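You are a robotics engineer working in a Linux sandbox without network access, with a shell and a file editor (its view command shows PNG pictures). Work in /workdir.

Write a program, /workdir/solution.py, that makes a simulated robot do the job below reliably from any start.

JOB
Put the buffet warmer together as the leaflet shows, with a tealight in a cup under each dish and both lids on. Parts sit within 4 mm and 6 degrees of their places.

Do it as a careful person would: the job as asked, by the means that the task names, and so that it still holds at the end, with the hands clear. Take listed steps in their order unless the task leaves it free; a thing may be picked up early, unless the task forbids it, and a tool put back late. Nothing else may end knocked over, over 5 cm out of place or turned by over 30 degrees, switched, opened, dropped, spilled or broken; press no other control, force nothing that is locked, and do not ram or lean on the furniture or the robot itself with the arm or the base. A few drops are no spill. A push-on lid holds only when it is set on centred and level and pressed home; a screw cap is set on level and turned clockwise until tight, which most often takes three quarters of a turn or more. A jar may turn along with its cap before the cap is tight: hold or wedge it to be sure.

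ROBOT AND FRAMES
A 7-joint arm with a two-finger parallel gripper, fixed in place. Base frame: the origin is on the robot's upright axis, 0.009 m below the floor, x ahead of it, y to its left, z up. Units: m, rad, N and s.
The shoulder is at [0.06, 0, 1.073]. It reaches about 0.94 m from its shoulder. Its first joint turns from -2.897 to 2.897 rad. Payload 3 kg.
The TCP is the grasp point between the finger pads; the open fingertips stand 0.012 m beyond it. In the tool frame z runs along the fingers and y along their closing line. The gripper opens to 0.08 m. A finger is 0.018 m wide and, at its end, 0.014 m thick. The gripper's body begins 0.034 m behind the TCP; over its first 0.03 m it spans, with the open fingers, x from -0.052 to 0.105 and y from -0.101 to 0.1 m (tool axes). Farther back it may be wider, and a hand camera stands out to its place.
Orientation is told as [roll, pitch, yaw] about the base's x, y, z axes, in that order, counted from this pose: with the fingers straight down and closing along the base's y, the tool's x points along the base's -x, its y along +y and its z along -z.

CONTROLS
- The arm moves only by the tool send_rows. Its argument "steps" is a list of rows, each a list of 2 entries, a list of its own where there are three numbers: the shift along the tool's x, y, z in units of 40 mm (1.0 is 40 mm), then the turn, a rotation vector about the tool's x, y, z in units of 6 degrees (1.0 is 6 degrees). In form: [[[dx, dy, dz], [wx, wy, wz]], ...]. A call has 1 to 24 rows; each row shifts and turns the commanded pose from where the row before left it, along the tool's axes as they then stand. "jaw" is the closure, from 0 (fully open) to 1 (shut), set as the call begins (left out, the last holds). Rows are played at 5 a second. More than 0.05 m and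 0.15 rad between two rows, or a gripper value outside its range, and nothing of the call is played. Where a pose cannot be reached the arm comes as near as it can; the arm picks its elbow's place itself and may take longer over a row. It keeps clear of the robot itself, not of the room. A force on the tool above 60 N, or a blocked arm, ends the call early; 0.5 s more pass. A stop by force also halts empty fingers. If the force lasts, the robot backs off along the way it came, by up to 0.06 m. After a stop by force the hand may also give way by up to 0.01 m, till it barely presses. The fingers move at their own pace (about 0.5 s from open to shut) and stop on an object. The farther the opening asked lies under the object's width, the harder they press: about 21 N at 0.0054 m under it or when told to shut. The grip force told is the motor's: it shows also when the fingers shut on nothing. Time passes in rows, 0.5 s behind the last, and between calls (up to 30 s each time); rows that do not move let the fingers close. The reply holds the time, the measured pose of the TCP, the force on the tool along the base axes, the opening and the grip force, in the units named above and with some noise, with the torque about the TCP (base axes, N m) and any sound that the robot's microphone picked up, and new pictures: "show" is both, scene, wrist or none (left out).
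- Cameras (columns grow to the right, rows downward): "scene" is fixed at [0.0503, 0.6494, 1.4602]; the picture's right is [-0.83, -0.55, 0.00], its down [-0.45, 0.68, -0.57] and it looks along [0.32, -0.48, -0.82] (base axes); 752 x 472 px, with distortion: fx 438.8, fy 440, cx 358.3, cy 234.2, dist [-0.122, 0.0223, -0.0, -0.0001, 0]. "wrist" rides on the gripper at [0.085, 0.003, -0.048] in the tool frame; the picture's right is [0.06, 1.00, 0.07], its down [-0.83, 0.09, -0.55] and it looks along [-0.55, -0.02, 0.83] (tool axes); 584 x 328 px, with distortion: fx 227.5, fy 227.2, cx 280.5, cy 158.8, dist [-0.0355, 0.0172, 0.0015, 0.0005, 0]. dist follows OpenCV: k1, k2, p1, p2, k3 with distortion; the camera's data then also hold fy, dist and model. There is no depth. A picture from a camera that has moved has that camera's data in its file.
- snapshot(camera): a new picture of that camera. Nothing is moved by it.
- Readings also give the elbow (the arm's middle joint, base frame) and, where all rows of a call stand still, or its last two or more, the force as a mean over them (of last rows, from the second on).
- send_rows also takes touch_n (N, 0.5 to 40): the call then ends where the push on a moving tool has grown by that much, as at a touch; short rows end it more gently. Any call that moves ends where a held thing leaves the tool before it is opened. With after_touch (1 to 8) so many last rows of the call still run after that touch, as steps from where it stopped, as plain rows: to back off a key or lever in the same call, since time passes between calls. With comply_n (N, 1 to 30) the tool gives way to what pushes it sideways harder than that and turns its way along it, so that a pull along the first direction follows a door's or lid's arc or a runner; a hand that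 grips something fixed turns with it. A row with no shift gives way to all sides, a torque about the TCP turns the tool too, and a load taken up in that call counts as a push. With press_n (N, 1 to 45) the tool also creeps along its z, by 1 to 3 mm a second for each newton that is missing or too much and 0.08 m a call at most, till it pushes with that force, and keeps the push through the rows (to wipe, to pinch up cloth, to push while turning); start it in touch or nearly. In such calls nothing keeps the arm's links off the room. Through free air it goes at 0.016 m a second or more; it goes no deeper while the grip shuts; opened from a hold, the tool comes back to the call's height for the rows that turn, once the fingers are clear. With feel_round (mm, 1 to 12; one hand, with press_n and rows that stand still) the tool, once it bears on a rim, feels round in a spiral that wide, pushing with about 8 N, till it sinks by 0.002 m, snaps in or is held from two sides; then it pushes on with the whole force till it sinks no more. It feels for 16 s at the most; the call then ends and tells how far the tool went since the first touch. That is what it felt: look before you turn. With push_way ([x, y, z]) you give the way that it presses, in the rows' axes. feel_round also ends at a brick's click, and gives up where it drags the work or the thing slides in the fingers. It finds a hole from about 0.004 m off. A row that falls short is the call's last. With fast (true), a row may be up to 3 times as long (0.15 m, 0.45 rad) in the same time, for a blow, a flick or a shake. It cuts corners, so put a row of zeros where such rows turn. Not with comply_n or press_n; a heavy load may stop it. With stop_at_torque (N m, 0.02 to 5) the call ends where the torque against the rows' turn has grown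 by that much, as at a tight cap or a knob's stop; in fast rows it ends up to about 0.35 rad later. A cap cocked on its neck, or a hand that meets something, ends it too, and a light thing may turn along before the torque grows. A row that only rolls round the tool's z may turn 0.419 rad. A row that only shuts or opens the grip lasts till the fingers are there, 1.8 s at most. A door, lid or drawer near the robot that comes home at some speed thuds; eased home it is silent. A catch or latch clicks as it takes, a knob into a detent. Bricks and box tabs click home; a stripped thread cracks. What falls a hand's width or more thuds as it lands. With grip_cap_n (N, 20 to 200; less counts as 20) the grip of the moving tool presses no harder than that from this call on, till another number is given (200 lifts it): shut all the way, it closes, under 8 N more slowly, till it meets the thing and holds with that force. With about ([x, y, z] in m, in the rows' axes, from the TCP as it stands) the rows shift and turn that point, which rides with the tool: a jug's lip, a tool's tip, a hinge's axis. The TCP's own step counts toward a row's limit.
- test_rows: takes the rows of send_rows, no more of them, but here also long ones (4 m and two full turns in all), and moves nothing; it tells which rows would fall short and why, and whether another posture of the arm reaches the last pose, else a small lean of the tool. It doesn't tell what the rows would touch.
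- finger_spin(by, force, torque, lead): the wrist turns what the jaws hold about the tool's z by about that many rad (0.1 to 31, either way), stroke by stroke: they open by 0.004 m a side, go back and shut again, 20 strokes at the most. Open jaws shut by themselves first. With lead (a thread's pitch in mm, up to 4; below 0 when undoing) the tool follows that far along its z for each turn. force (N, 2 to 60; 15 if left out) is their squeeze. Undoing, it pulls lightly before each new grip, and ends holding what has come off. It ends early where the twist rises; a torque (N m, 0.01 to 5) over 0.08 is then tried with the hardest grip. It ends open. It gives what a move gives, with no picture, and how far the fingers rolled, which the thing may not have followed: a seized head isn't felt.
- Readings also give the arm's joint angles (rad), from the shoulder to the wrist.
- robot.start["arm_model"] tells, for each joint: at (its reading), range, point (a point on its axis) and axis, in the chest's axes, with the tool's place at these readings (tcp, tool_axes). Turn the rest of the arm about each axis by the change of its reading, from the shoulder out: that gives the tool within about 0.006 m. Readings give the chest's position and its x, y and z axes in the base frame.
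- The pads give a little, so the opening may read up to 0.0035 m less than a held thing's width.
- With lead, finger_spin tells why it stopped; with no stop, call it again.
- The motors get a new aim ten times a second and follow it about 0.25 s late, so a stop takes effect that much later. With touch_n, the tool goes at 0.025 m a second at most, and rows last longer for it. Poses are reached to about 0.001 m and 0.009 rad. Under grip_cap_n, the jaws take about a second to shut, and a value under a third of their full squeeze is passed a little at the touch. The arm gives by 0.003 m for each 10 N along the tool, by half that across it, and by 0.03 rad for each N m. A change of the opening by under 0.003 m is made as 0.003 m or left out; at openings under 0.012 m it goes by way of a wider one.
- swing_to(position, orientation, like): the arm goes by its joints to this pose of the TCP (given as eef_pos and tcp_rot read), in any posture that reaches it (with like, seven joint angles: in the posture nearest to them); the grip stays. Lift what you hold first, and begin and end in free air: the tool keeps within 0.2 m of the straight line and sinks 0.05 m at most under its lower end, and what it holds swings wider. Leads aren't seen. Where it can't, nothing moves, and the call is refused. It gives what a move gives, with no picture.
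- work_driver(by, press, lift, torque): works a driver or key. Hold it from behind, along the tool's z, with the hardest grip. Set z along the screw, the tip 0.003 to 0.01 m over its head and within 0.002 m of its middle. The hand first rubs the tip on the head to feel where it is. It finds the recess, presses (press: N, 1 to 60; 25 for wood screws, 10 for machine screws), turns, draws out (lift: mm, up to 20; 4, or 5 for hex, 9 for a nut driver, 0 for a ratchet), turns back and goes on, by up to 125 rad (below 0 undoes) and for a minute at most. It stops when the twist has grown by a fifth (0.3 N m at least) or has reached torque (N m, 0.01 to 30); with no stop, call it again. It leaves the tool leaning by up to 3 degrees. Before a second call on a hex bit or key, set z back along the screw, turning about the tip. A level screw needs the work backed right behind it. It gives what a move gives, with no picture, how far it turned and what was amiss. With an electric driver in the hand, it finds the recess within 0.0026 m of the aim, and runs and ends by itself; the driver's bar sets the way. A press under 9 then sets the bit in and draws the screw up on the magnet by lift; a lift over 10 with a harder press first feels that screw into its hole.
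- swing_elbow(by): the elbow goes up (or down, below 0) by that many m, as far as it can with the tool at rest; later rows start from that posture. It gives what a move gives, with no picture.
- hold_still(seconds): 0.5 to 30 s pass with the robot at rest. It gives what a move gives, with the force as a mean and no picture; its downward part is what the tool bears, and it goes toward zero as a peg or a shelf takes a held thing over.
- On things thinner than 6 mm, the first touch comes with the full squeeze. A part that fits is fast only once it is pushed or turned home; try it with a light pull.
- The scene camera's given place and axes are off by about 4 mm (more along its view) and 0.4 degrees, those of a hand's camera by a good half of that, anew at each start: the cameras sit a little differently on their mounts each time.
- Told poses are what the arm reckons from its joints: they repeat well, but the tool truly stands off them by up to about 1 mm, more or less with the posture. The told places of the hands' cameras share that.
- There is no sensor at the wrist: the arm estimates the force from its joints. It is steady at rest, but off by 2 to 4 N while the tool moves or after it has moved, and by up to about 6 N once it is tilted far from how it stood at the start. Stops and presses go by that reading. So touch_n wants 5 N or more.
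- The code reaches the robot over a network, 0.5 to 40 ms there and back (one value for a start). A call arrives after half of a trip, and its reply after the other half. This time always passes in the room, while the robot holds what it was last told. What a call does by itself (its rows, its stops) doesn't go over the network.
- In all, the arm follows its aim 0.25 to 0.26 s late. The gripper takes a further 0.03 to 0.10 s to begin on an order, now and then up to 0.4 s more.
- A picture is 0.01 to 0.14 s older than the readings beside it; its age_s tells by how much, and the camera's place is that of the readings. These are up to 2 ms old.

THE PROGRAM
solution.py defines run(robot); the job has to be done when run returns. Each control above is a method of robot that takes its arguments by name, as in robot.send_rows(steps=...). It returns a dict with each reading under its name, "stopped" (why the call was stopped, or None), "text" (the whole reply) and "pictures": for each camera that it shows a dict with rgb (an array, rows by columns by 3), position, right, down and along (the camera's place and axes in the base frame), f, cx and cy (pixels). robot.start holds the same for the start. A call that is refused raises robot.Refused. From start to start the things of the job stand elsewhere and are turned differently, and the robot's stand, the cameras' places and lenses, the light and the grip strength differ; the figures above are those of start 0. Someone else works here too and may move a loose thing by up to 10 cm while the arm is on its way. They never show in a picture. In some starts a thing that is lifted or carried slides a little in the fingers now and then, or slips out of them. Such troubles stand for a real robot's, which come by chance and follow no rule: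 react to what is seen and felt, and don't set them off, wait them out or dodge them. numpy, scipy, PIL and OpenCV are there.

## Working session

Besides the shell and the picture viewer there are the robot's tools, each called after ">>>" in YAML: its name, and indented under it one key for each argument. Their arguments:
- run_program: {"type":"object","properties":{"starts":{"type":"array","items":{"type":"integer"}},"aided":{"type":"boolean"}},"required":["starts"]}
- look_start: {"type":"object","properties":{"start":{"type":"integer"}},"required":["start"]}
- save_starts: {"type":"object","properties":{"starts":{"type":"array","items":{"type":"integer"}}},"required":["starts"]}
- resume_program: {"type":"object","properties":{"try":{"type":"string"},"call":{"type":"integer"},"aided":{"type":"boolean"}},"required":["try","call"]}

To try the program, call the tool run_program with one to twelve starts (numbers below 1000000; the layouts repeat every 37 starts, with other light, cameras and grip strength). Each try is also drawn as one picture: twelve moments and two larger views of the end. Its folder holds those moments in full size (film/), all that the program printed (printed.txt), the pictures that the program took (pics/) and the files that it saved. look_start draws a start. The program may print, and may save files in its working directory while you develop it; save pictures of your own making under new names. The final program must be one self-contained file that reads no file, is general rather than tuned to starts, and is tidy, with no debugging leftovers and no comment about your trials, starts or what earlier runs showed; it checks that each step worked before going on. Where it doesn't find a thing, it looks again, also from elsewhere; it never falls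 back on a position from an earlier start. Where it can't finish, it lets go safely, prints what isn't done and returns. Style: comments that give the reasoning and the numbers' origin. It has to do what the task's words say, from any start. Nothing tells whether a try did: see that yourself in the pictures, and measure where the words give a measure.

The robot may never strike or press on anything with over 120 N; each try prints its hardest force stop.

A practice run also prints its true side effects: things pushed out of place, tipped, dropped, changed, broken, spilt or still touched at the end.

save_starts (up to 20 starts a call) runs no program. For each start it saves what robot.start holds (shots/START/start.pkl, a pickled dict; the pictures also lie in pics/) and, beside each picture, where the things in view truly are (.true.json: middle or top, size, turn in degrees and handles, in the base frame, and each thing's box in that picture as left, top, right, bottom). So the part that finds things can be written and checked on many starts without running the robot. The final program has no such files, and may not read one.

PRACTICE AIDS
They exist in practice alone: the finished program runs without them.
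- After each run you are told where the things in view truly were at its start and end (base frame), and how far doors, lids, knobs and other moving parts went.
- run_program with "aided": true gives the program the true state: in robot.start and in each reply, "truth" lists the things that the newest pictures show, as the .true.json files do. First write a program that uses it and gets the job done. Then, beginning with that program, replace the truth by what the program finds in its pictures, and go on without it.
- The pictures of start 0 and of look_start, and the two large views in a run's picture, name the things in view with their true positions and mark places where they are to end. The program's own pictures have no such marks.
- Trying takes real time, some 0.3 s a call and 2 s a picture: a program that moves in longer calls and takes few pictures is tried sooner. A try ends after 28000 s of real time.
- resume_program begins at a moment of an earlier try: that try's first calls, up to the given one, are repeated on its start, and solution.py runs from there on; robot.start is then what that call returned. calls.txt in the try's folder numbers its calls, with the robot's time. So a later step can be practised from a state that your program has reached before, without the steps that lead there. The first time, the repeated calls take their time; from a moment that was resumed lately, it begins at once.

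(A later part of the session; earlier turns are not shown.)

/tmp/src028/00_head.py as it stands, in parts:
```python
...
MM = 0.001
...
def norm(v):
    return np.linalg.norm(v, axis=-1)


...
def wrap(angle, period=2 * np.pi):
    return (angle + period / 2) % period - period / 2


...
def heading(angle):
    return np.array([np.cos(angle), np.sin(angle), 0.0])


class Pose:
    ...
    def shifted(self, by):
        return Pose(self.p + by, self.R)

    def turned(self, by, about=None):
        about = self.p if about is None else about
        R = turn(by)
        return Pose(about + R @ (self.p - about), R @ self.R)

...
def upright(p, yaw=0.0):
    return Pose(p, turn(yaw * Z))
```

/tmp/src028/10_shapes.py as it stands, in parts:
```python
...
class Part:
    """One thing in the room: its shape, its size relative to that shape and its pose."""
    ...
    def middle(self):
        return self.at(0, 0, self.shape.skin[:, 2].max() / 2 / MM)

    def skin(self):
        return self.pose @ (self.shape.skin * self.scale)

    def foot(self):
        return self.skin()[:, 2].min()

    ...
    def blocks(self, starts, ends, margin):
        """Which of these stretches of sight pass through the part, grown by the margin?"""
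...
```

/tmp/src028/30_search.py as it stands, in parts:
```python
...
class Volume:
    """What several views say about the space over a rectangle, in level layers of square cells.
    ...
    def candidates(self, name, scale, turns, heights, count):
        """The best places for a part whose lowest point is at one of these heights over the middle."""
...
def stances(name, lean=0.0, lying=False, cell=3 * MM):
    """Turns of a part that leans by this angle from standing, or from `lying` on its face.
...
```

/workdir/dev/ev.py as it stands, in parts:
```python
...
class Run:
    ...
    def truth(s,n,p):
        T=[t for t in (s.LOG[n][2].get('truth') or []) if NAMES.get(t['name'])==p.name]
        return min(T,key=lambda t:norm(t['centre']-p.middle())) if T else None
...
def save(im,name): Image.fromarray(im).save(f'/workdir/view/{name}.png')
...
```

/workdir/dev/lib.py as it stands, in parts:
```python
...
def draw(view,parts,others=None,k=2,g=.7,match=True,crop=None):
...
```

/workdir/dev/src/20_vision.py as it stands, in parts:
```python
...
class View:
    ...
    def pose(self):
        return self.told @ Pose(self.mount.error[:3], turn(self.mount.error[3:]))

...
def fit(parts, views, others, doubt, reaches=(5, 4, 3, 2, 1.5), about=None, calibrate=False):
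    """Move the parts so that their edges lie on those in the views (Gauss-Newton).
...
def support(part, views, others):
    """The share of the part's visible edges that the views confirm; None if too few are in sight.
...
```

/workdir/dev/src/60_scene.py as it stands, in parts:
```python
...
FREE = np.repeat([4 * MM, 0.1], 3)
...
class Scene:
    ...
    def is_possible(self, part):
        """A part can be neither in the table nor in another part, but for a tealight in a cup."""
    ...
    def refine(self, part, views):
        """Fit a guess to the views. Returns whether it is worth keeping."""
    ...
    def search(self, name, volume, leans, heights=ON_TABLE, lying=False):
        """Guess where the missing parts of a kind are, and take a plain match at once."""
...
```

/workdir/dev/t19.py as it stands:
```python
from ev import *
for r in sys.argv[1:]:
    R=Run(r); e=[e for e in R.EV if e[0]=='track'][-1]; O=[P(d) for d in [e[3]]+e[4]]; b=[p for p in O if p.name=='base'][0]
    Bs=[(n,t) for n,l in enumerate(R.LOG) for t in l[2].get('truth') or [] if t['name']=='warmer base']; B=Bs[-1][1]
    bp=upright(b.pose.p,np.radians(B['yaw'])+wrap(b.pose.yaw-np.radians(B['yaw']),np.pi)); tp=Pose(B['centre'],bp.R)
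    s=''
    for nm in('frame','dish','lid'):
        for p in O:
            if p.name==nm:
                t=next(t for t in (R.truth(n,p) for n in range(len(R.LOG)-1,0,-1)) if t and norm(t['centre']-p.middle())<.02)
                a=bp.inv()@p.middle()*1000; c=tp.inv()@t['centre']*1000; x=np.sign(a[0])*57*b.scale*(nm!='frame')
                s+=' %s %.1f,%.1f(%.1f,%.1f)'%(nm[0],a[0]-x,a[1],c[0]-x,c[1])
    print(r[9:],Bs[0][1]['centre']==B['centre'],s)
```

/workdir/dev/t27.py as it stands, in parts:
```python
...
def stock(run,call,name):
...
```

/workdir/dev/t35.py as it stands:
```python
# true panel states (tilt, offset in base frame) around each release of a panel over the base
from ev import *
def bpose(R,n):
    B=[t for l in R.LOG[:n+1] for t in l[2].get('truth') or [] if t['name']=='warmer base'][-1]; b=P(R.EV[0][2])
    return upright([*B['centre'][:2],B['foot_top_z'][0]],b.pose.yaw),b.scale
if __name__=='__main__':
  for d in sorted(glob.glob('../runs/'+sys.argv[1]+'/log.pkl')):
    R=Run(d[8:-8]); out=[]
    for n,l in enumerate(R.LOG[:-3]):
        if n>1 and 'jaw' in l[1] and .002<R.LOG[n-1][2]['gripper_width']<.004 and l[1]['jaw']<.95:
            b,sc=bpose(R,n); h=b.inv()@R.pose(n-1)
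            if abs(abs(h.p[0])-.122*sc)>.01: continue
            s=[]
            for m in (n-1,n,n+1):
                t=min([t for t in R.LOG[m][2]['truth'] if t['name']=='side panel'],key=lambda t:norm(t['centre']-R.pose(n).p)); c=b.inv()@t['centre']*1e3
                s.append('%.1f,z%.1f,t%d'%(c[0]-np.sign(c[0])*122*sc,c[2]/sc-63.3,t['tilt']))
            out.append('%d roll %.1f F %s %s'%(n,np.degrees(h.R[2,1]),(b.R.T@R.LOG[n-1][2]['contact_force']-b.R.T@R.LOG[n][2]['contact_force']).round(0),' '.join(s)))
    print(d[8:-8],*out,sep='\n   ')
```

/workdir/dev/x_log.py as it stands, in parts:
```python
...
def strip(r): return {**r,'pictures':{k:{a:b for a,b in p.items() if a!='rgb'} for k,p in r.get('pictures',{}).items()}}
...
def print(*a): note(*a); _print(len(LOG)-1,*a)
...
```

```bash
cd /workdir/dev; cat src/10_shapes.py
```

```text
# ------------------------------------------------------------------- parts
BASE_HALF = [134.5, 67.6, 7.6, 1.5]
RING = [57, 25.8, 29.1, 12.4]
CHANNEL = [122, 5.8, 65, 26.2]
MOUTH = [3.1, 61.1]
FRAME_HALF = [140, 70, 2]
OPENING = [57, 45.3, 53.8]
SLOT = [122, 34, 2.7, 12.5]
HANDLE = [136.2, 3.3, 19.4, 28.5]
PANEL = [59.85, 1.5, 97.5, 2]
TAB = [34, 10.8, 108.4, 3.4]
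FLANGE = [54.1, 62.6, 22, 49.2]
BOWL = [44.9, 53.4, 13]
BOWL_FOOT = [37.7, 45.5, 7]
LID = [52.15, 60.6, 20.2, 8.5]
SKIRT = [43, 51.5, 12]
KNOB = [11.5, 19, 32.2, 1.2]
CUP = [24, 21, 15.2, 23.9]
LIGHT = [18.75, 23.4]
BOARD_HALF = [85, 125, 8]
HOLDERS_TOP = (0, 75, 24)
LEAFLET = [210, 136, 264]


def rounded(half_x, half_y, radius=0.0, at=(0, 0), facets=6):
    """Counter-clockwise outline of a rectangle with rounded corners, or a circle."""
    points = []
    for k, (sx, sy) in enumerate(((1, 1), (-1, 1), (-1, -1), (1, -1))):
        for a in (k + np.linspace(0, 1, facets + 1)) * np.pi / 2:
            points.append((sx * (half_x - radius) + radius * np.cos(a),
                           sy * (half_y - radius) + radius * np.sin(a)))
    points = np.array(points) + at
    return points[norm(points - np.roll(points, 1, 0)) > 1e-6]


def circle(radius, at=(0, 0), facets=8):
    """The corners lie a little outside, so that the facets' middles are on the circle."""
    radius = radius / np.cos(np.pi / 4 / facets)
    return rounded(radius, radius, radius, at, facets)


def at_height(outline, z):
    return np.column_stack([outline, np.full(len(outline), float(z))])


def lattice(xs, ys, zs):
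    return np.stack(np.meshgrid(xs, ys, zs), -1).reshape(-1, 3) * MM


# An edge shows whenever its first face does, only as a silhouette, or only in a close-up.
PLAIN, SILHOUETTE, CLOSE_UP = range(3)


class Shape:
    """A part's visible edges, its convex solids (what it hides) and its skin (what can be hit).

    An edge sample holds its place, its direction, the normals of the two faces that meet
    there, and `shade`: +1 or -1 where the first face is known to be lighter or darker than
    what lies beyond the edge. Its `kind` tells when it can be seen.
    """

    def __init__(self, name, period):
        self.name = name
        self.period = period        # the part looks the same after this turn; 0 if it is round
        self.edges = np.zeros((0, 14))
        self.planes = np.zeros((0, 4))
        self.first_plane = []
        self.skin = np.zeros((0, 3))
        self.dark = np.zeros((0, 3))    # points on its black paint

    def line(self, a, b, face, side, shade=0, kind=PLAIN, pitch=5.0):
        a, b = np.asarray(a, float), np.asarray(b, float)
        count = max(1, int(round(norm(b - a) / pitch)))
        points = a + (np.arange(count)[:, None] + 0.5) / count * (b - a)
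        rest = np.r_[unit(b - a), face, side, shade, kind]
        self.edges = np.vstack([self.edges, np.hstack([points * MM, np.tile(rest, (count, 1))])])
        self.skin = np.vstack([self.skin, points * MM])

    def loop(self, corners, face=Z, hole=False, **style):
        for a, b in zip(corners, np.roll(corners, -1, 0)):
            side = unit(np.cross(b - a, face))
            self.line(a, b, face, -side if hole else side, **style)

    def wall(self, rings, shade=0):
        """The silhouettes of a body that runs through these outlines, from its foot up."""
        rings = np.array(rings)
        ahead = np.roll(rings, -1, 1)
        faces = unit(np.cross((ahead - rings)[:-1], np.diff(rings, axis=0)))
        axis = unit(rings[-1].mean(0) - rings[0].mean(0))
        caps = np.tile(axis, (1, rings.shape[1], 1))
        bands = np.concatenate([-caps, faces, caps])
        for i in range(len(rings)):
            for j in range(rings.shape[1]):
                self.line(rings[i, j], ahead[i, j], bands[i + 1, j], bands[i, j], shade, SILHOUETTE)
                if i:
                    self.line(rings[i - 1, j], rings[i, j], faces[i - 1, j], faces[i - 1, j - 1],
                              shade, SILHOUETTE)

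    def solid(self, *rings):
        planes = ConvexHull(np.vstack(rings) * MM).equations
        self.first_plane.append(len(self.planes))
        self.planes = np.vstack([self.planes, np.unique(planes.round(6), axis=0)])

    def prism(self, outline, foot, top):
        rings = [at_height(outline, foot), at_height(outline, top)]
        self.solid(*rings)
        return rings


def base_shape():
    shape = Shape("base", np.pi)
    shape.wall(shape.prism(rounded(*BASE_HALF[:2]), BASE_HALF[3], BASE_HALF[2]))
    for end in (-1, 1):
        at = (end * RING[0], 0)
        shape.loop(at_height(circle(RING[1], at), RING[3]), hole=True, shade=1)
        shape.loop(at_height(circle(RING[2], at), RING[3]), shade=1)
        at = (end * CHANNEL[0], 0)
        _, top = shape.prism(rounded(*CHANNEL[1:3], at=at), BASE_HALF[2], CHANNEL[3])
        shape.loop(top)
        shape.loop(at_height(rounded(*MOUTH, at=at), CHANNEL[3]), hole=True, shade=1)
    shape.dark = lattice((-105, -57, 0, 57, 105), (-50, 0, 50), BASE_HALF[2])
    return shape


def frame_shape():
    shape = Shape("frame", np.pi)
    hx, hy, top = FRAME_HALF
    shape.loop(at_height(rounded(hx, hy), top))
    shape.prism(rounded(OPENING[0] - OPENING[1], hy), 0, top)
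    inner = OPENING[0] + OPENING[1]
    for end in (-1, 1):
        shape.loop(at_height(rounded(*OPENING[1:], at=(end * OPENING[0], 0)), top), hole=True)
        shape.prism(rounded((hx - inner) / 2, hy, at=(end * (hx + inner) / 2, 0)), 0, top)
        shape.prism(rounded(hx, (hy - OPENING[2]) / 2, at=(0, end * (hy + OPENING[2]) / 2)), 0, top)
        for side in (-1, 1):
            slot = rounded(*SLOT[2:], at=(end * SLOT[0], side * SLOT[1]))
            shape.loop(at_height(slot, top), hole=True)
        shape.wall(shape.prism(rounded(*HANDLE[1:3], at=(end * HANDLE[0], 0)), top, HANDLE[3]), -1)
    shape.dark = lattice((-HANDLE[0], HANDLE[0]), (-12, 0, 12), HANDLE[3] * 0.6)
    return shape


def panel_shape():
    shape = Shape("panel", np.pi)
    half, thick, top, cut = PANEL
    mid, tab, tip, bevel = TAB

    def faces(outline):
        return [np.array([(x, y, z) for x, z in outline], float) for y in (thick, -thick)]

    def tab_at(x):
        return [(x + tab, top), (x + tab, tip - bevel), (x + tab - bevel, tip),
                (x - tab + bevel, tip), (x - tab, tip - bevel), (x - tab, top)]

    body = [(-half, top), (-half, cut), (cut - half, 0), (half - cut, 0), (half, cut), (half, top)]
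    front, back = faces(body + tab_at(mid) + tab_at(-mid))
    shape.wall([front, back], -1)
    shape.edges = shape.edges[shape.edges[:, 2] > 0]    # its foot is lost in its own shadow
    # A held panel is seen edge-on, and only the creases across its edge tell if it has slid.
    sides = unit(np.cross(np.roll(front, -1, 0) - front, -Y))
    for k, corner in enumerate(front):
        shape.line(corner * (1, 0.7, 1), corner * (1, -0.7, 1), sides[k], sides[k - 1], 0, CLOSE_UP, 0.7)
    for outline in (body, tab_at(mid), tab_at(-mid)):
        shape.solid(*faces(outline))
    shape.skin = np.vstack([shape.skin, lattice(np.linspace(-half, half, 13), 0, np.linspace(0, top, 11))])
    shape.dark = np.vstack([lattice((-52, -26, 0, 26, 52), 0, (30, 62, 90)), lattice((-mid, mid), 0, top + 5)])
    return shape


def dish_shape():
    shape = Shape("dish", np.pi)
    top = FLANGE[3]
    under, rim = shape.prism(rounded(*FLANGE[:3]), top - 2.3, top)
    shape.loop(rim)
    shape.loop(under[::-1], face=-Z, kind=SILHOUETTE)
    foot, mouth = at_height(rounded(*BOWL_FOOT), 0), at_height(rounded(*BOWL), top)
    shape.loop(mouth, hole=True)
    shape.solid(foot, mouth)
    shape.loop(foot[::-1], face=-Z, kind=SILHOUETTE)
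    return shape


def lid_shape():
    shape = Shape("lid", np.pi)
    shape.loop(shape.prism(rounded(*LID[:3]), LID[3] - 1, LID[3])[1])
    radius, foot, top, bevel = KNOB
    rings = [at_height(circle(r, facets=5), z) for r, z in
             ((radius - bevel, foot), (radius, foot + bevel), (radius, top - bevel), (radius - bevel, top))]
    shape.wall(rings, -1)
    shape.solid(*rings)
    shape.skin = np.vstack([shape.skin, at_height(rounded(*SKIRT), 0) * MM])
    shape.dark = lattice((-5, 5), (-5, 5), top - 3)
    return shape


def cup_shape():
    shape = Shape("cup", 0)
    foot, rim = at_height(circle(CUP[3]), 0), at_height(circle(CUP[0]), CUP[2])
    shape.solid(foot, rim)
    shape.wall([foot, rim])
    shape.loop(foot[::-1], face=-Z)
    shape.loop(rim)
    shape.loop(at_height(circle(CUP[1]), CUP[2]), hole=True)
    return shape


def tealight_shape():
    shape = Shape("tealight", 0)
    foot, top = shape.prism(circle(LIGHT[0]), 0, LIGHT[1])
    shape.wall([foot, top])
    shape.loop(foot[::-1], face=-Z)
    shape.loop(top, shade=1)
    return shape


def board_shape():
    """The panels come on this board, at the end with its four slotted holders."""
    shape = Shape("board", 2 * np.pi)
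    foot, top = shape.prism(rounded(*BOARD_HALF[:2]), 0, BOARD_HALF[2])
    shape.loop(top)
    holders = lattice(np.outer((-1, 1), np.arange(28, 53, 6)), np.add.outer((50, 100), (-6, 6)), (16, 24))
    shape.skin = np.vstack([shape.skin, foot * MM, holders])
    return shape


def leaflet_shape():
    """A sheet that leans back on its stand. The hand's camera sees its lower edge and the sides."""
    shape = Shape("leaflet", 2 * np.pi)
    half, back, top = LEAFLET
    up, face = np.array([0, back, top]), unit((0, -top, back))
    shape.line(-half * X, half * X, Z, -Y)
    for side in (-X, X):
        shape.line(half * side, half * side + up / 2, face, side, shade=1)
    shape.solid([half * side + s * up + d * Y for side in (-X, X) for s in (0, 1) for d in (0, 1)])
    shape.skin = np.array([x * X + s * up for x in np.linspace(-half, half, 29) for s in np.linspace(0, 1, 21)]) * MM
    return shape


def finger_shape():
    """In tool axes, from the pad's face. It only ever hides things."""
    shape = Shape("finger", 0)
    _, root = shape.prism(rounded(9, 7, at=(0, 7)), 12, -4)
    shape.solid(root, at_height(rounded(10, 12, at=(0, 24)), -34))
    return shape


def all_shapes():
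    return {s.name: s for s in (base_shape(), frame_shape(), panel_shape(), dish_shape(),
                                lid_shape(), cup_shape(), tealight_shape(), board_shape(),
                                leaflet_shape(), finger_shape())}


SHAPES = all_shapes()


class Part:
    """One thing in the room: its shape, its size relative to that shape and its pose."""

    def __init__(self, name, pose, scale=1.0):
        self.name = name
        self.shape = SHAPES[name]
        self.pose = pose
        self.scale = scale
        self.seat = None        # where it has been seen to sit in the warmer
        self.doubtful = False   # it was taken only for want of a better match

    def at(self, *local_mm):
        return self.pose @ (np.array(local_mm) * MM * self.scale)

    def moved_to(self, pose):
        return Part(self.name, pose, self.scale)

    def middle(self):
        return self.at(0, 0, self.shape.skin[:, 2].max() / 2 / MM)

    def skin(self):
        return self.pose @ (self.shape.skin * self.scale)

    def foot(self):
        return self.skin()[:, 2].min()

    def top(self):
        return self.skin()[:, 2].max()

    def lies_under(self, others):
        """The share of the part that has one of the others over it."""
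        skin = self.skin()
        return np.any([other.blocks(skin, skin + Z, 0) for other in others], 0).mean()

    def blocks(self, starts, ends, margin):
        """Which of these stretches of sight pass through the part, grown by the margin?"""
        into = self.pose.inv()
        normals, offsets = self.shape.planes[:, :3], self.shape.planes[:, 3] * self.scale - margin
        outside = (into @ starts) @ normals.T + offsets
        rate = ((ends - starts) @ into.R.T) @ normals.T
        rate[np.abs(rate) < 1e-9] = 1e-9
        cross = -outside / rate
        enter = np.maximum.reduceat(np.where(rate < 0, cross, 0), self.shape.first_plane, axis=1)
        leave = np.minimum.reduceat(np.where(rate > 0, cross, 1), self.shape.first_plane, axis=1)
        return (np.minimum(leave, 1) > np.maximum(enter, 0)).any(1)
```

```bash
cd /workdir/dev; python3 - <<'E'
import glob,re,ast
for f in sorted(glob.glob('/workdir/runs/0[23]*/notes.txt')):
    cur=None; L=open(f).read().split('\n')
    for i,l in enumerate(L):
        m=re.search(r'PICK (\w+) cost (\S+) (\[.*?\]) lean (\[.*?\])',l)
        if m: cur=m.groups()
        m=re.search(r'down (\w+) (\[.*?\])',l)
        if m and cur and cur[0]=='panel':
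            d=ast.literal_eval(m.group(2))
            if d[2]>1.5 or ast.literal_eval(cur[2])[2]>95:
                nxt=next((x for x in L[i+1:i+12] if 'seat panel' in x or 'Setback' in x or 'down' in x),'')
                print(f.split('/')[3],l.split()[0],cur[2],m.group(1),d,'->',nxt.strip()[:70])
E
```

```text
020_start15 267 [0.0, 0.0, 76.7] True [-0.2, -0.0, 2.7] -> 276   seat panel [-0.3, -0.1, 0.3] tilt 0.2 yaw 0.1
020_start37 200 [0.0, 0.0, 97.3] True [0.3, 0.4, 0.8] -> 209   seat panel [-0.8, -1.8, -0.0] tilt 1.9 yaw 0.0
020_start42 183 [0.0, 0.0, 83.6] False [0.0, -0.2, 4.1] -> 189   down True [0.2, 0.3, 0.3] [-0.3  0.6  0.9]
020_start47 195 [0.0, 0.0, 82.6] True [0.4, -0.1, 2.6] -> 204   seat panel [0.2, 1.7, 0.5] tilt 1.7 yaw -0.1
020_start48 207 [0.0, 0.0, 86.7] True [0.3, 0.2, 3.1] -> 216   seat panel [-0.2, 0.1, 0.3] tilt 0.1 yaw -0.0
020_start54 243 [0.0, 0.0, 76.6] False [0.1, 0.7, 5.7] -> 253   down True [-0.2, 0.3, 1.3] [1.  0.4 0. ]
020_start55 268 [-32.7, 13.2, 97.6] True [0.4, 0.6, -0.1] -> 296 Setback: the hand met something on its way to the panel.
022_start55 70 [-32.7, 12.8, 97.9] True [0.0, 0.0, -0.4] -> 103 Setback: the panel keeps sliding in the fingers.
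027_start55 35 [-32.7, 9.5, 100.7] False [0.9, 0.2, 16.7] -> 41   down False [0.5, -0.2, 16.4] [-0.6  2.  -1.9]
027_start55 41 [-32.7, 9.5, 100.7] False [0.5, -0.2, 16.4] -> 48   down False [-1.4, 1.0, 16.4] [ 0.2  1.3 -0.8]
027_start55 48 [-32.7, 9.5, 100.7] False [-1.4, 1.0, 16.4] -> 57   down True [1.2, -1.2, -0.3] [-0.3  1.8 -1.2]
027_start55 57 [-32.7, 9.5, 100.7] True [1.2, -1.2, -0.3] -> 66   seat panel [-0.2, -1.8, 0.3] tilt 2.3 yaw -0.1
028_start41 190 [0.0, 0.0, 86.4] False [-0.1, 0.3, 4.7] -> 199   down False [0.1, 0.0, 5.1] [-1.  -0.1 -2.1]
028_start41 199 [0.0, 0.0, 86.4] False [0.1, 0.0, 5.1] -> 207   down False [0.2, -1.6, 6.2] [-2.9  4.7 -1.1]
028_start41 207 [0.0, 0.0, 86.4] False [0.2, -1.6, 6.2] -> 214   down False [-0.7, 2.0, 22.2] [ 0.1  0.5 -1.9]
028_start41 214 [0.0, 0.0, 86.4] False [-0.7, 2.0, 22.2] -> 223   down False [-1.3, -1.2, 6.2] [-1.   1.6 -1.5]
028_start41 223 [0.0, 0.0, 86.4] False [-1.3, -1.2, 6.2] -> 232   down False [1.5, 1.4, 22.3] [-0.6  2.   0. ]
028_start41 232 [0.0, 0.0, 86.4] False [1.5, 1.4, 22.3] -> 233 Setback: the panel does not go into its seat.
028_start41 239 [0.0, 0.0, 86.4] False [-0.1, 0.8, 6.5] -> 245   down False [-1.5, -2.0, 7.2] [ 0.8  0.9 -2.1]
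028_start41 245 [0.0, 0.0, 86.4] False [-1.5, -2.0, 7.2] -> 249   down False [0.8, 1.3, 22.1] [ 1.1  1.7 -0.8]
028_start41 249 [0.0, 0.0, 86.4] False [0.8, 1.3, 22.1] -> 253   down False [-1.7, 1.7, 6.6] [-0.4  1.2 -1.5]
028_start41 253 [0.0, 0.0, 86.4] False [-1.7, 1.7, 6.6] -> 257   down False [1.4, -0.9, 6.3] [ 0.8  1.9 -1.2]
028_start41 257 [0.0, 0.0, 86.4] False [1.4, -0.9, 6.3] -> 
028_start41 297 [0.0, 0.0, 86.4] False [-0.2, 0.2, 4.9] -> 308   down False [0.3, -0.2, 19.4] [-0.4  1.6 -1.5]
028_start41 308 [0.0, 0.0, 86.4] False [0.3, -0.2, 19.4] -> 314   down False [0.6, -0.1, 4.4] [-1.4  2.8 -1. ]
028_start41 314 [0.0, 0.0, 86.4] False [0.6, -0.1, 4.4] -> 323   down False [-1.4, 0.5, 20.1] [-0.3  1.6  0.3]
028_start41 323 [0.0, 0.0, 86.4] False [-1.4, 0.5, 20.1] -> 329   down False [-0.9, -0.6, 5.8] [-0.7  2.6 -1.6]
028_start41 329 [0.0, 0.0, 86.4] False [-0.9, -0.6, 5.8] -> 336   down False [1.0, 1.0, 22.4] [ 0.4 -0.1 -1.3]
028_start41 336 [0.0, 0.0, 86.4] False [1.0, 1.0, 22.4] -> 337 Setback: the panel does not go into its seat.
028_start41 347 [0.0, 0.0, 86.4] False [0.1, 0.4, 5.9] -> 353   down False [-0.8, -0.8, 5.8] [-0.8  2.  -1. ]
028_start41 353 [0.0, 0.0, 86.4] False [-0.8, -0.8, 5.8] -> 361   down False [0.4, 1.4, 22.1] [ 0.6 -0.3 -0.8]
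028_start41 361 [0.0, 0.0, 86.4] False [0.4, 1.4, 22.1] -> 370   down False [-0.9, 0.7, 5.7] [ 1.2 -0.3 -2.1]
028_start41 370 [0.0, 0.0, 86.4] False [-0.9, 0.7, 5.7] -> 374   down False [0.6, -1.1, 5.5] [-0.2 -0.2  0.5]
028_start41 374 [0.0, 0.0, 86.4] False [0.6, -1.1, 5.5] -> 410   down True [-0.1, 0.1, 0.2] [ 3.2  0.3 -1. ]
028_start45 274 [-31.4, 12.2, 97.4] True [0.1, -0.0, 0.7] -> 283 Setback: the panel does not yet sit right.
028_start45 586 [-31.4, 6.5, 100.3] True [0.3, -0.2, 0.8] -> 595 Setback: the panel does not yet sit right.
028_start45 687 [-31.4, 6.5, 100.3] True [0.1, -0.0, 0.8] -> 696 Setback: the panel does not yet sit right.
028_start45 782 [-31.4, 6.5, 100.3] True [-0.2, -0.0, 1.3] -> 791 Setback: the panel does not yet sit right.
028_start45 828 [31.4, 9.4, 103.4] True [0.7, -0.9, 1.1] -> 837   seat panel [-0.1, 1.6, 0.3] tilt 2.0 yaw 0.0
028_start51 184 [0.0, 0.0, 85.7] False [0.2, 0.6, 3.4] -> 195   down False [1.8, 1.3, 4.1] [0.1 1.  0.4]
028_start51 195 [0.0, 0.0, 85.7] False [1.8, 1.3, 4.1] -> 206   down False [1.4, -0.5, 11.1] [ 0.9 -0.1  1. ]
028_start51 206 [0.0, 0.0, 85.7] False [1.4, -0.5, 11.1] -> 216   down True [-0.5, 1.1, 0.4] [1.8 0.5 1.1]
028_start52 254 [0.0, 0.0, 76.7] True [0.4, 0.1, 1.7] -> 263   seat panel [-1.0, 0.2, 0.4] tilt 0.1 yaw 0.1
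029_start74 67 [9.9, 0.0, 97.3] True [0.4, -0.1, -1.4] -> 76   seat panel [-0.1, -1.9, -0.1] tilt 2.0 yaw 0.0
030_start45 38 [31.4, 9.4, 100.8] True [0.0, -0.7, -0.7] -> 47   seat panel [-0.6, 0.1, -0.1] tilt 0.1 yaw -0.0
031_start81 285 [31.9, 9.4, 102.0] True [-0.6, -0.3, 11.6] -> 293 Setback: the panel cannot be made out.
031_start82 243 [0.0, 0.0, 76.0] False [0.2, 0.3, 13.8] -> 253   down True [0.1, -0.2, -0.7] [ 0.2 -1.1 -0.1]
```

```bash
cd /workdir/dev; python3 t19.py $(cd ../runs; ls -d 031_start* | grep -v 81) 2>&1; python3 t35.py '031*' | tail -30; cat x_log.py
```

```text
76 True  f -0.5,-0.3(-0.8,0.6) d -1.9,0.1(-2.3,0.4) d -1.2,-0.9(-1.3,-0.4) l -1.2,0.9(-0.9,0.7) l -0.6,1.1(-0.8,0.4)
77 False  f -0.2,-2.0(0.0,0.0) d -1.2,-2.3(-1.2,0.3) d -0.2,-0.8(0.3,0.1) l -0.6,0.2(-0.6,0.5) l -0.5,0.2(-0.8,1.2)
78 False  f -0.8,-1.5(-1.4,-0.1) d -1.6,-1.3(-3.1,-0.2) d -1.4,-1.5(-1.9,0.6) l -0.8,-0.2(-1.1,-0.0) l -2.5,0.1(-2.5,0.5)
79 True  f -0.3,-2.2(0.7,-0.7) d 0.5,-2.0(0.7,-0.3) d -0.5,-2.5(0.8,-1.0) l 0.6,-0.5(0.7,0.4) l 1.0,0.1(1.4,0.4)
80 True  f 0.3,0.6(0.8,0.7) d -0.6,0.6(-0.6,0.1) d -0.1,-0.0(0.6,-0.1) l -0.6,1.9(-0.5,1.5) l -0.3,-0.0(0.6,-0.1)
82 True  f -0.2,-1.6(0.0,0.0) d -0.6,-1.3(0.7,0.7) d 0.3,-2.4(1.5,-0.4) l 0.6,-0.6(1.3,-0.1) l 0.8,0.8(1.0,0.4)
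83 False  f 0.9,-1.7(0.8,-0.6) d 2.7,-2.4(1.6,-0.9) d 0.8,-2.0(0.6,-1.0) l 0.1,0.2(-0.9,0.3) l 0.5,-0.5(0.2,-1.0)
84 True  f 0.2,-1.1(0.5,0.8) d 0.5,-0.7(0.7,0.8) d 0.2,-1.6(0.7,-0.5) l 0.5,-1.1(0.7,-0.5) l 0.1,0.9(-0.2,1.3)
85 True  f 0.7,-0.9(0.0,0.0) d -0.2,-1.3(-1.0,-0.6) d 1.0,-0.4(1.0,0.6) l -1.6,-0.5(-2.4,-0.6) l 0.7,1.0(0.3,1.4)
86 True  f -1.0,-0.3(0.0,0.0) d -2.4,-0.9(-1.6,-1.1) d -1.3,-0.0(0.2,0.8) l -0.9,-1.3(-0.8,-1.6) l -0.5,-0.1(0.2,0.8)
87 True  f -0.3,-0.7(-0.0,-1.4) d 1.2,-1.8(1.0,-2.8) d -0.0,-2.0(-0.3,-2.2) l 0.5,-1.8(1.0,-2.8) l 0.2,-1.1(0.4,-1.5)
031_start79
   188 roll -0.3 F [ 0.  0. -1.] -0.3,z2.5,t0 -1.0,z0.4,t0 -0.3,z0.4,t0
   223 roll 0.0 F [-0. -0.  0.] -0.4,z2.5,t0 -0.4,z0.4,t0 -0.4,z0.4,t0
031_start80
   230 roll 0.1 F [ 0.  0. -1.] -0.2,z1.4,t0 -0.2,z0.4,t0 -0.2,z0.4,t0
   260 roll 0.1 F [ 0.  0. -1.] -0.5,z1.4,t0 -0.5,z0.4,t1 -0.5,z0.4,t0
031_start81
   195 roll -0.2 F [ 0. -0. -1.] 0.0,z1.8,t0 2.1,z-0.3,t2 2.1,z-0.3,t2
   221 roll 0.0 F [-0. -1. -1.] 0.7,z1.8,t0 0.7,z-0.3,t0 0.7,z-0.3,t0
031_start82
   190 roll 0.1 F [ 1. -0. -1.] -0.5,z1.4,t0 1.5,z-0.7,t2 1.5,z-0.7,t2
   213 roll -0.1 F [ 3. -0. -0.] -0.5,z1.4,t0 -0.5,z-0.7,t0 0.1,z-0.7,t0
   254 roll 0.2 F [ 0.  0. -1.] -0.4,z0.4,t1 -0.4,z-0.7,t0 -0.4,z-0.7,t0
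031_start83
   179 roll -0.0 F [-0.  0. -0.] 0.5,z0.7,t0 -1.7,z0.7,t2 -1.7,z0.7,t2
   204 roll -0.0 F [ 1. -1. -2.] -0.3,z1.8,t0 1.8,z0.7,t2 1.8,z0.7,t2
   230 roll 0.3 F [ 1.  2. -1.] -0.4,z2.8,t0 1.1,z0.7,t0 -0.3,z0.7,t0
   269 roll -0.2 F [-0. -0. -1.] 0.4,z0.7,t0 0.3,z0.7,t0 0.3,z0.7,t0
031_start84
   216 roll -0.0 F [ 0. -0. -1.] -1.4,z1.4,t0 -0.9,z0.3,t0 -0.9,z0.3,t0
   252 roll 0.2 F [ 0.  0. -1.] -0.8,z1.4,t0 1.4,z0.3,t2 1.4,z0.3,t2
   281 roll 0.1 F [ 0. -0. -0.] -0.5,z2.5,t0 0.1,z0.3,t0 0.1,z0.3,t0
031_start85
   228 roll 0.3 F [ 0.  0. -0.] -0.1,z1.7,t0 0.6,z-0.3,t0 0.6,z-0.3,t0
   258 roll 0.1 F [-0.  0. -1.] 0.8,z1.7,t0 0.8,z-0.3,t0 0.8,z-0.3,t0
031_start86
   188 roll -0.1 F [-0. -0. -1.] -0.6,z2.4,t0 -0.6,z0.4,t0 -0.6,z0.4,t0
   220 roll 0.2 F [ 0.  0. -1.] -1.3,z1.4,t0 1.4,z0.4,t2 -0.5,z0.4,t0
031_start87
   203 roll 0.1 F [ 1.  0. -0.] -0.2,z0.7,t0 -0.9,z0.7,t1 -0.2,z0.7,t0

# ---- dev logging
import sys,pickle,time,traceback
np.set_printoptions(suppress=True,linewidth=200,precision=4)
NAMES={'warmer base':'base','top frame':'frame','side panel':'panel','burner cup':'cup','tealight':'tealight','small steel dish':'dish','small steel lid':'lid'}
LOG=[]; EV=[]; TXT=[]
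def note(*a): TXT.append('%3d '%(len(LOG)-1)+' '.join(str(x) for x in a))
def strip(r): return {**r,'pictures':{k:{a:b for a,b in p.items() if a!='rgb'} for k,p in r.get('pictures',{}).items()}}
def mm(v): return (np.asarray(v)*1000).round(1).tolist()
def dump(p): return (p.name,p.pose.p,p.pose.R,p.scale)
def vs_truth(p):
    T=[t for t in (LOG[-1][2].get('truth') or []) if NAMES.get(t['name'])==p.name]
    if not T: return ''
    t=min(T,key=lambda t:norm(t['centre']-p.middle())); return 'err %s tilt %.1f/%d'%(mm(p.middle()-t['centre']),np.degrees(p.pose.tilt),t['tilt'])
class Spy:
    def __init__(s,r): s.r=r; s.start=r.start; s.Refused=r.Refused; LOG.append(('start',{},strip(r.start)))
    def __getattr__(s,n):
        def f(**k):
            r=getattr(s.r,n)(**k); LOG.append((n,k,strip(r)))
            if r['stopped'] or n!='send_rows': note('  ',n,(r['stopped'] or '')[:70],r['eef_pos'],r['contact_force'],r['gripper_width'])
            return r
        return f
def wrap_method(cls,name):
    def deco(f):
        old=getattr(cls,name); setattr(cls,name,lambda s,*a,**k:f(old,s,*a,**k))
    return deco
@wrap_method(Scene,'picture')
def _(old,s):
    v=old(s); v.n=len(LOG)-1; return v
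@wrap_method(Scene,'track')
def _(old,s,p,V,*a,**k):
    b=dump(p); sh=old(s,p,V,*a,**k); EV.append(('track',[v.n for v in V],b,dump(p),[dump(q) for q in s.others(p)],s.mount.error,a,sh))
    if sh is not None and (sys._getframe(2).f_code.co_name!='review' or sh<.65 or norm(p.pose.p-b[1])>.002): note('track',p.name,len(V),'%.2f'%sh,mm(p.pose.p-b[1]),vs_truth(p))
    return sh
@wrap_method(Scene,'survey')
def _(old,s):
    old(s); EV.append(('survey',[0],dump(s.base),dump(s.base),[dump(q) for q in s.loose],s.mount.error)); note('survey',mm(s.mount.error),'scale %.4f table %.4f'%(s.scale,s.table),[n for n in KIT if s.missing(n)])
@wrap_method(Scene,'take_stock')
def _(old,s,*a):
    note('STOCK'); EV.append(('stock',len(LOG),a,[dump(q) for q in s.placed],[dump(q) for q in s.loose],s.mount.error)); K=s.parts; t=time.process_time(); old(s,*a); note('stock: missing',[n for n in KIT if s.missing(n)],[(p.name,vs_truth(p)) for p in s.parts if p not in K],'%.0fs'%(time.process_time()-t))
@wrap_method(Builder,'grasp')
def _(old,s,plan,*a):
    h=plan.part.pose@plan.grip.hand
    note('PICK',plan.part.name,'cost %.2f'%plan.cost,mm(plan.grip.hand.p),'lean',np.degrees(split_turn(plan.grip.hand.R)[1]).round(),'q',s.arm.posture(h)[0].round(2),plan.seat and (plan.seat.carrier.name,round(np.degrees(norm(plan.tilt))))); r=old(s,plan,*a); note('  held',s.arm.opening,s.arm.reply['grasp_force'],s.arm.joints); return r
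@wrap_method(Builder,'see_hold')
def _(old,s,*a):
    p=s.held; b=s.hold; r=old(s,*a); d=s.hold@b.inv(); EV.append(('hand',[len(LOG)-1],dump(p.moved_to(s.arm.pose@b)),dump(p),[dump(q) for q in s.scene.others(p)],s.scene.mount.error))
    note('  in hand',p.name,mm(d.p),np.degrees(rotvec(d.R)).round(1),'foot',mm(s.hold.p-b.p),s.arm.opening,vs_truth(p),'before',vs_truth(p.moved_to(s.arm.pose@b))); return r
@wrap_method(Builder,'accept')
def _(old,s,p):
    for seat in s.free_seats(p.name):
        seat=seat.pose
        if norm(seat.p-p.pose.p)<.03: note('  seat',p.name,mm(seat.R.T@(p.middle()-p.moved_to(seat).middle())),'tilt %.1f yaw %.1f'%(np.degrees(p.pose.tilt),np.degrees(wrap(p.pose.yaw-seat.yaw,np.pi))))
    return old(s,p)
@wrap_method(Builder,'is_down')
def _(old,s,g):
    r=old(s,g); note('  down',r,mm((s.arm.pose@s.hold).p-g.p),s.arm.force); return r
_run=run; _print=print
def print(*a): note(*a); _print(len(LOG)-1,*a)
def judge(spy):
    T=spy.send_rows(steps=[STILL],show='both').get('truth')
    if not T: return
    B=[t for l in LOG for t in l[2].get('truth') or [] if t['name']=='warmer base'][-1]
    b=upright([*B['centre'][:2],B['foot_top_z'][0]],np.radians(B['yaw'])); sc=[t['size'][0]/.28 for l in LOG for t in l[2].get('truth') or [] if t['name']=='top frame'][0]
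    out=[]
    for nm,x in (('cup',57),('tealight',57),('panel',122),('frame',0),('dish',57),('lid',57)):
        for l in LOG[::-1]:
            ts=[t for t in l[2].get('truth') or [] if NAMES.get(t['name'])==nm]
            if len(ts)>=KIT[nm]: break
        ds=[((b.inv()@t['centre'])*1000,t['tilt']) for t in ts]
        out.append(nm[0]+' '+' '.join('%.0f,%.0f,z%.0f'%(d[0]-np.sign(d[0])*x*sc,d[1],d[2]/sc)+('t%d'%tl if tl else '') for d,tl in ds))
    print('|'.join(out))
def run(robot):
    t=time.process_time(); spy=Spy(robot)
    try: _run(spy); judge(spy)
    except Exception: _print(traceback.format_exc()[-700:])
    note('cpu',time.process_time()-t); pickle.dump((LOG,EV),open('log.pkl','wb')); open('notes.txt','w').write('\n'.join(TXT)+'\n')
```

```bash
cd /workdir/dev; cat > t38.py <<'E'
from t27 import *
R,Sc,V,spot,ns=stock('031_start81',295,'panel')
seat=upright(Sc.base.pose.p,Sc.base.pose.yaw)@upright(np.array((122,0,8.7))*MM*Sc.scale,np.pi/2)
for s in (-1,1):
    p=Part('panel',seat,Sc.scale); t=R.truth(ns[-1],p)
    p.pose=p.pose.turned(s*np.radians(10)*p.pose.R[:,1],p.middle()); p.pose=p.pose.shifted(t['centre']-p.middle())
    fit([p],V,Sc.parts,FREE); sk=p.skin()
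    print(s,(p.middle()-t['centre'])*1e3,np.degrees(p.pose.tilt),support(p,V,Sc.parts),Sc.is_possible(p),Sc.base.blocks(sk,sk,-1.5*MM).mean(),p.foot()-Sc.table)
    if support(p,V,Sc.parts)>.6: q=p
ims=[draw(v,[q],Sc.parts,k=1.5) for v in V]
save(np.vstack([np.hstack(ims[i:i+2]) for i in range(0,4,2)]),'ev')
vol=Volume(V,upright(spot),(.22,.22))
for lean in (0,.07,.1,.2,.3):
    for sc,c in vol.candidates('panel',Sc.scale,stances('panel',lean),np.arange(0,.03,.006),10):
        if norm(c.middle()-q.middle())<.04:
            a=(c.middle()-q.middle())*1e3,np.degrees(wrap(c.pose.yaw-q.pose.yaw,np.pi)); ok=Sc.refine(c,V)
            print(lean,'%.2f'%sc,a,ok,(c.middle()-q.middle())*1e3,support(c,V,Sc.parts),Sc.is_possible(c))
E
python3 t38.py
```

```text
-1 [ 3.7689 -1.5856 -0.0875] 4.82054293286691 0.3356885318170442 False 0.12776412776412777 0.003596743021721527
1 [ 3.2026 -3.6098  2.9287] 4.470350186907833 0.5156796691754085 False 0.20147420147420148 0.008486202185256642Traceback (most recent call last):
  File "/workdir/dev/t38.py", line 10, in <module>
    ims=[draw(v,[q],Sc.parts,k=1.5) for v in V]
                 ^
NameError: name 'q' is not defined
```

View /workdir/view/ev.png

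```text
The path /workdir/view/ev.png does not exist. Please provide a valid path.
```

```bash
cd /workdir/dev; python3 - <<'E'
s=open('t38.py').read()
s=s.replace("for s in (-1,1):","for s in np.arange(0,6.2,.785):").replace("s*np.radians(10)*p.pose.R[:,1]","np.radians(10)*heading(s+p.pose.yaw)")
open('t38.py','w').write(s)
E
python3 t38.py
```

```text
0.0 [-0.7905 -0.5282  2.8664] 9.456004835917552 0.26053764677397306 False 0.002457002457002457 0.00869051501257223
0.785 [-1.8785 -0.9295  0.5702] 9.745311711701756 0.2308377274461603 False 0.04668304668304668 0.004074963535540377
1.57 [ 3.1952 -3.5455  2.8902] 4.481859963595414 0.5066424833578435 False 0.1941031941031941 0.008357776993173749
2.355 [1.5507 2.4883 1.0145] 6.256239143788092 None False 0.014742014742014743 0.006525672709952635Traceback (most recent call last):
  File "/workdir/dev/t38.py", line 9, in <module>
    if support(p,V,Sc.parts)>.6: q=p
       ^^^^^^^^^^^^^^^^^^^^^^^^
TypeError: '>' not supported between instances of 'NoneType' and 'float'
```

View /workdir/view/ev.png

```text
The path /workdir/view/ev.png does not exist. Please provide a valid path.
```

```bash
cd /workdir/dev; cat > t38.py <<'E'
from t27 import *
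R,Sc,V,spot,ns=stock('031_start81',295,'panel')
print([(p.name,(p.middle()*1e3).round()) for p in Sc.parts if p.name in('panel','base')],spot)
seat=min((upright(Sc.base.pose.p,Sc.base.pose.yaw)@upright(np.array((x,0,8.7))*MM*Sc.scale,np.pi/2) for x in (122,-122)),key=lambda s:norm((s.p-spot)[:2]))
best=0
for s in np.arange(0,6.2,.785):
    p=Part('panel',seat,Sc.scale); t=R.truth(ns[-1],p)
    p.pose=p.pose.turned(np.radians(10)*heading(s+p.pose.yaw),p.middle()); p.pose=p.pose.shifted(t['centre']-p.middle())
    fit([p],V,Sc.parts,FREE); sk=p.skin(); su=support(p,V,Sc.parts) or 0
    print(s,(p.middle()-t['centre'])*1e3,np.degrees(p.pose.tilt),su,Sc.is_possible(p),Sc.base.blocks(sk,sk,-1.5*MM).mean(),p.foot()-Sc.table)
    if su>best: q=p; best=su
ims=[draw(v,[q],Sc.parts,k=1.5) for v in V]
save(np.vstack([np.hstack(ims[i:i+2]) for i in range(0,4,2)]),'ev')
vol=Volume(V,upright(spot),(.22,.22))
for lean in (0,.07,.1,.2,.3):
    for sc,c in vol.candidates('panel',Sc.scale,stances('panel',lean),np.arange(0,.03,.006),10):
        if norm(c.middle()-q.middle())<.04:
            a=(c.middle()-q.middle())*1e3,np.degrees(wrap(c.pose.yaw-q.pose.yaw,np.pi)); ok=Sc.refine(c,V)
            print(lean,'%.2f'%sc,a,ok,(c.middle()-q.middle())*1e3,support(c,V,Sc.parts),Sc.is_possible(c))
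E
python3 t38.py
```

```text
[('base', array([617., 385., 762.])), ('panel', array([543., 473., 808.]))] [0.6916 0.2975 0.7493]
0.0 [ 0.2827 -0.5111 -0.6626] 8.702887646593943 0.3161680474334082 True 0.0343980343980344 0.013580240851330805
0.785 [-0.2199 -1.0726  0.663 ] 11.489376267219944 0.2925461035079134 True 0.012285012285012284 0.010884020052082444
1.57 [-1.2918 -0.6986 -1.0987] 8.097723260723217 0.31605849900423166 True 0.13513513513513514 0.007435867460912848
2.355 [ 0.7529 -0.4232 -1.3838] 7.522857472242243 0.2699492170763939 True 0.02457002457002457 0.00892105521166775
3.14 [ 0.5277 -0.6111 -1.3864] 7.351274980176749 0.2833837764355989 True 0.0 0.014566131444523789
3.9250000000000003 [ 0.41   -0.4039 -4.2263] 8.321194302879265 0.501075579463598 True 0.08845208845208845 0.0044744190721824895
4.71 [ 0.8176 -0.2774  0.5122] 9.712193810324424 0.9263165952723333 False 0.15233415233415235 0.007939894837911798
5.495 [ 0.8403 -0.2949  0.5203] 9.718856873713738 0.9266209177190609 False 0.1547911547911548 0.007951587172891794
0 0.46 (array([4.7443, 6.7605, 1.5592]), np.float64(-1.1008701016141549)) True [-0.0146  0.0357 -0.0067] 0.9275733836180995 False
0.07 0.48 (array([ 1.5564,  6.7605, -1.5066]), np.float64(-1.0322673577921675)) True [-0.0127  0.0238 -0.0081] 0.9274196195124326 False
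0.1 0.47 (array([1.512 , 3.6265, 0.8387]), np.float64(-1.0575769619121675)) False [-0.0123  0.0285 -0.0078] 0.9271073466373121 False
0.2 0.51 (array([-1.7411,  9.9822, -0.448 ]), np.float64(-0.6406369679053643)) True [-1.9963  3.5794 -0.1791] 0.6343373927613764 True
0.3 0.49 (array([-7.989 , 10.0643,  1.2597]), np.float64(-0.010837361920178193)) True [-5.0695  7.5126  0.0012] 0.4856732072321435 True
0.3 0.46 (array([ 4.7443, -6.0332,  3.6662]), np.float64(-2.372196804706732)) True [ 0.0143 -0.0209 -0.0026] 0.9269686785820802 False
```

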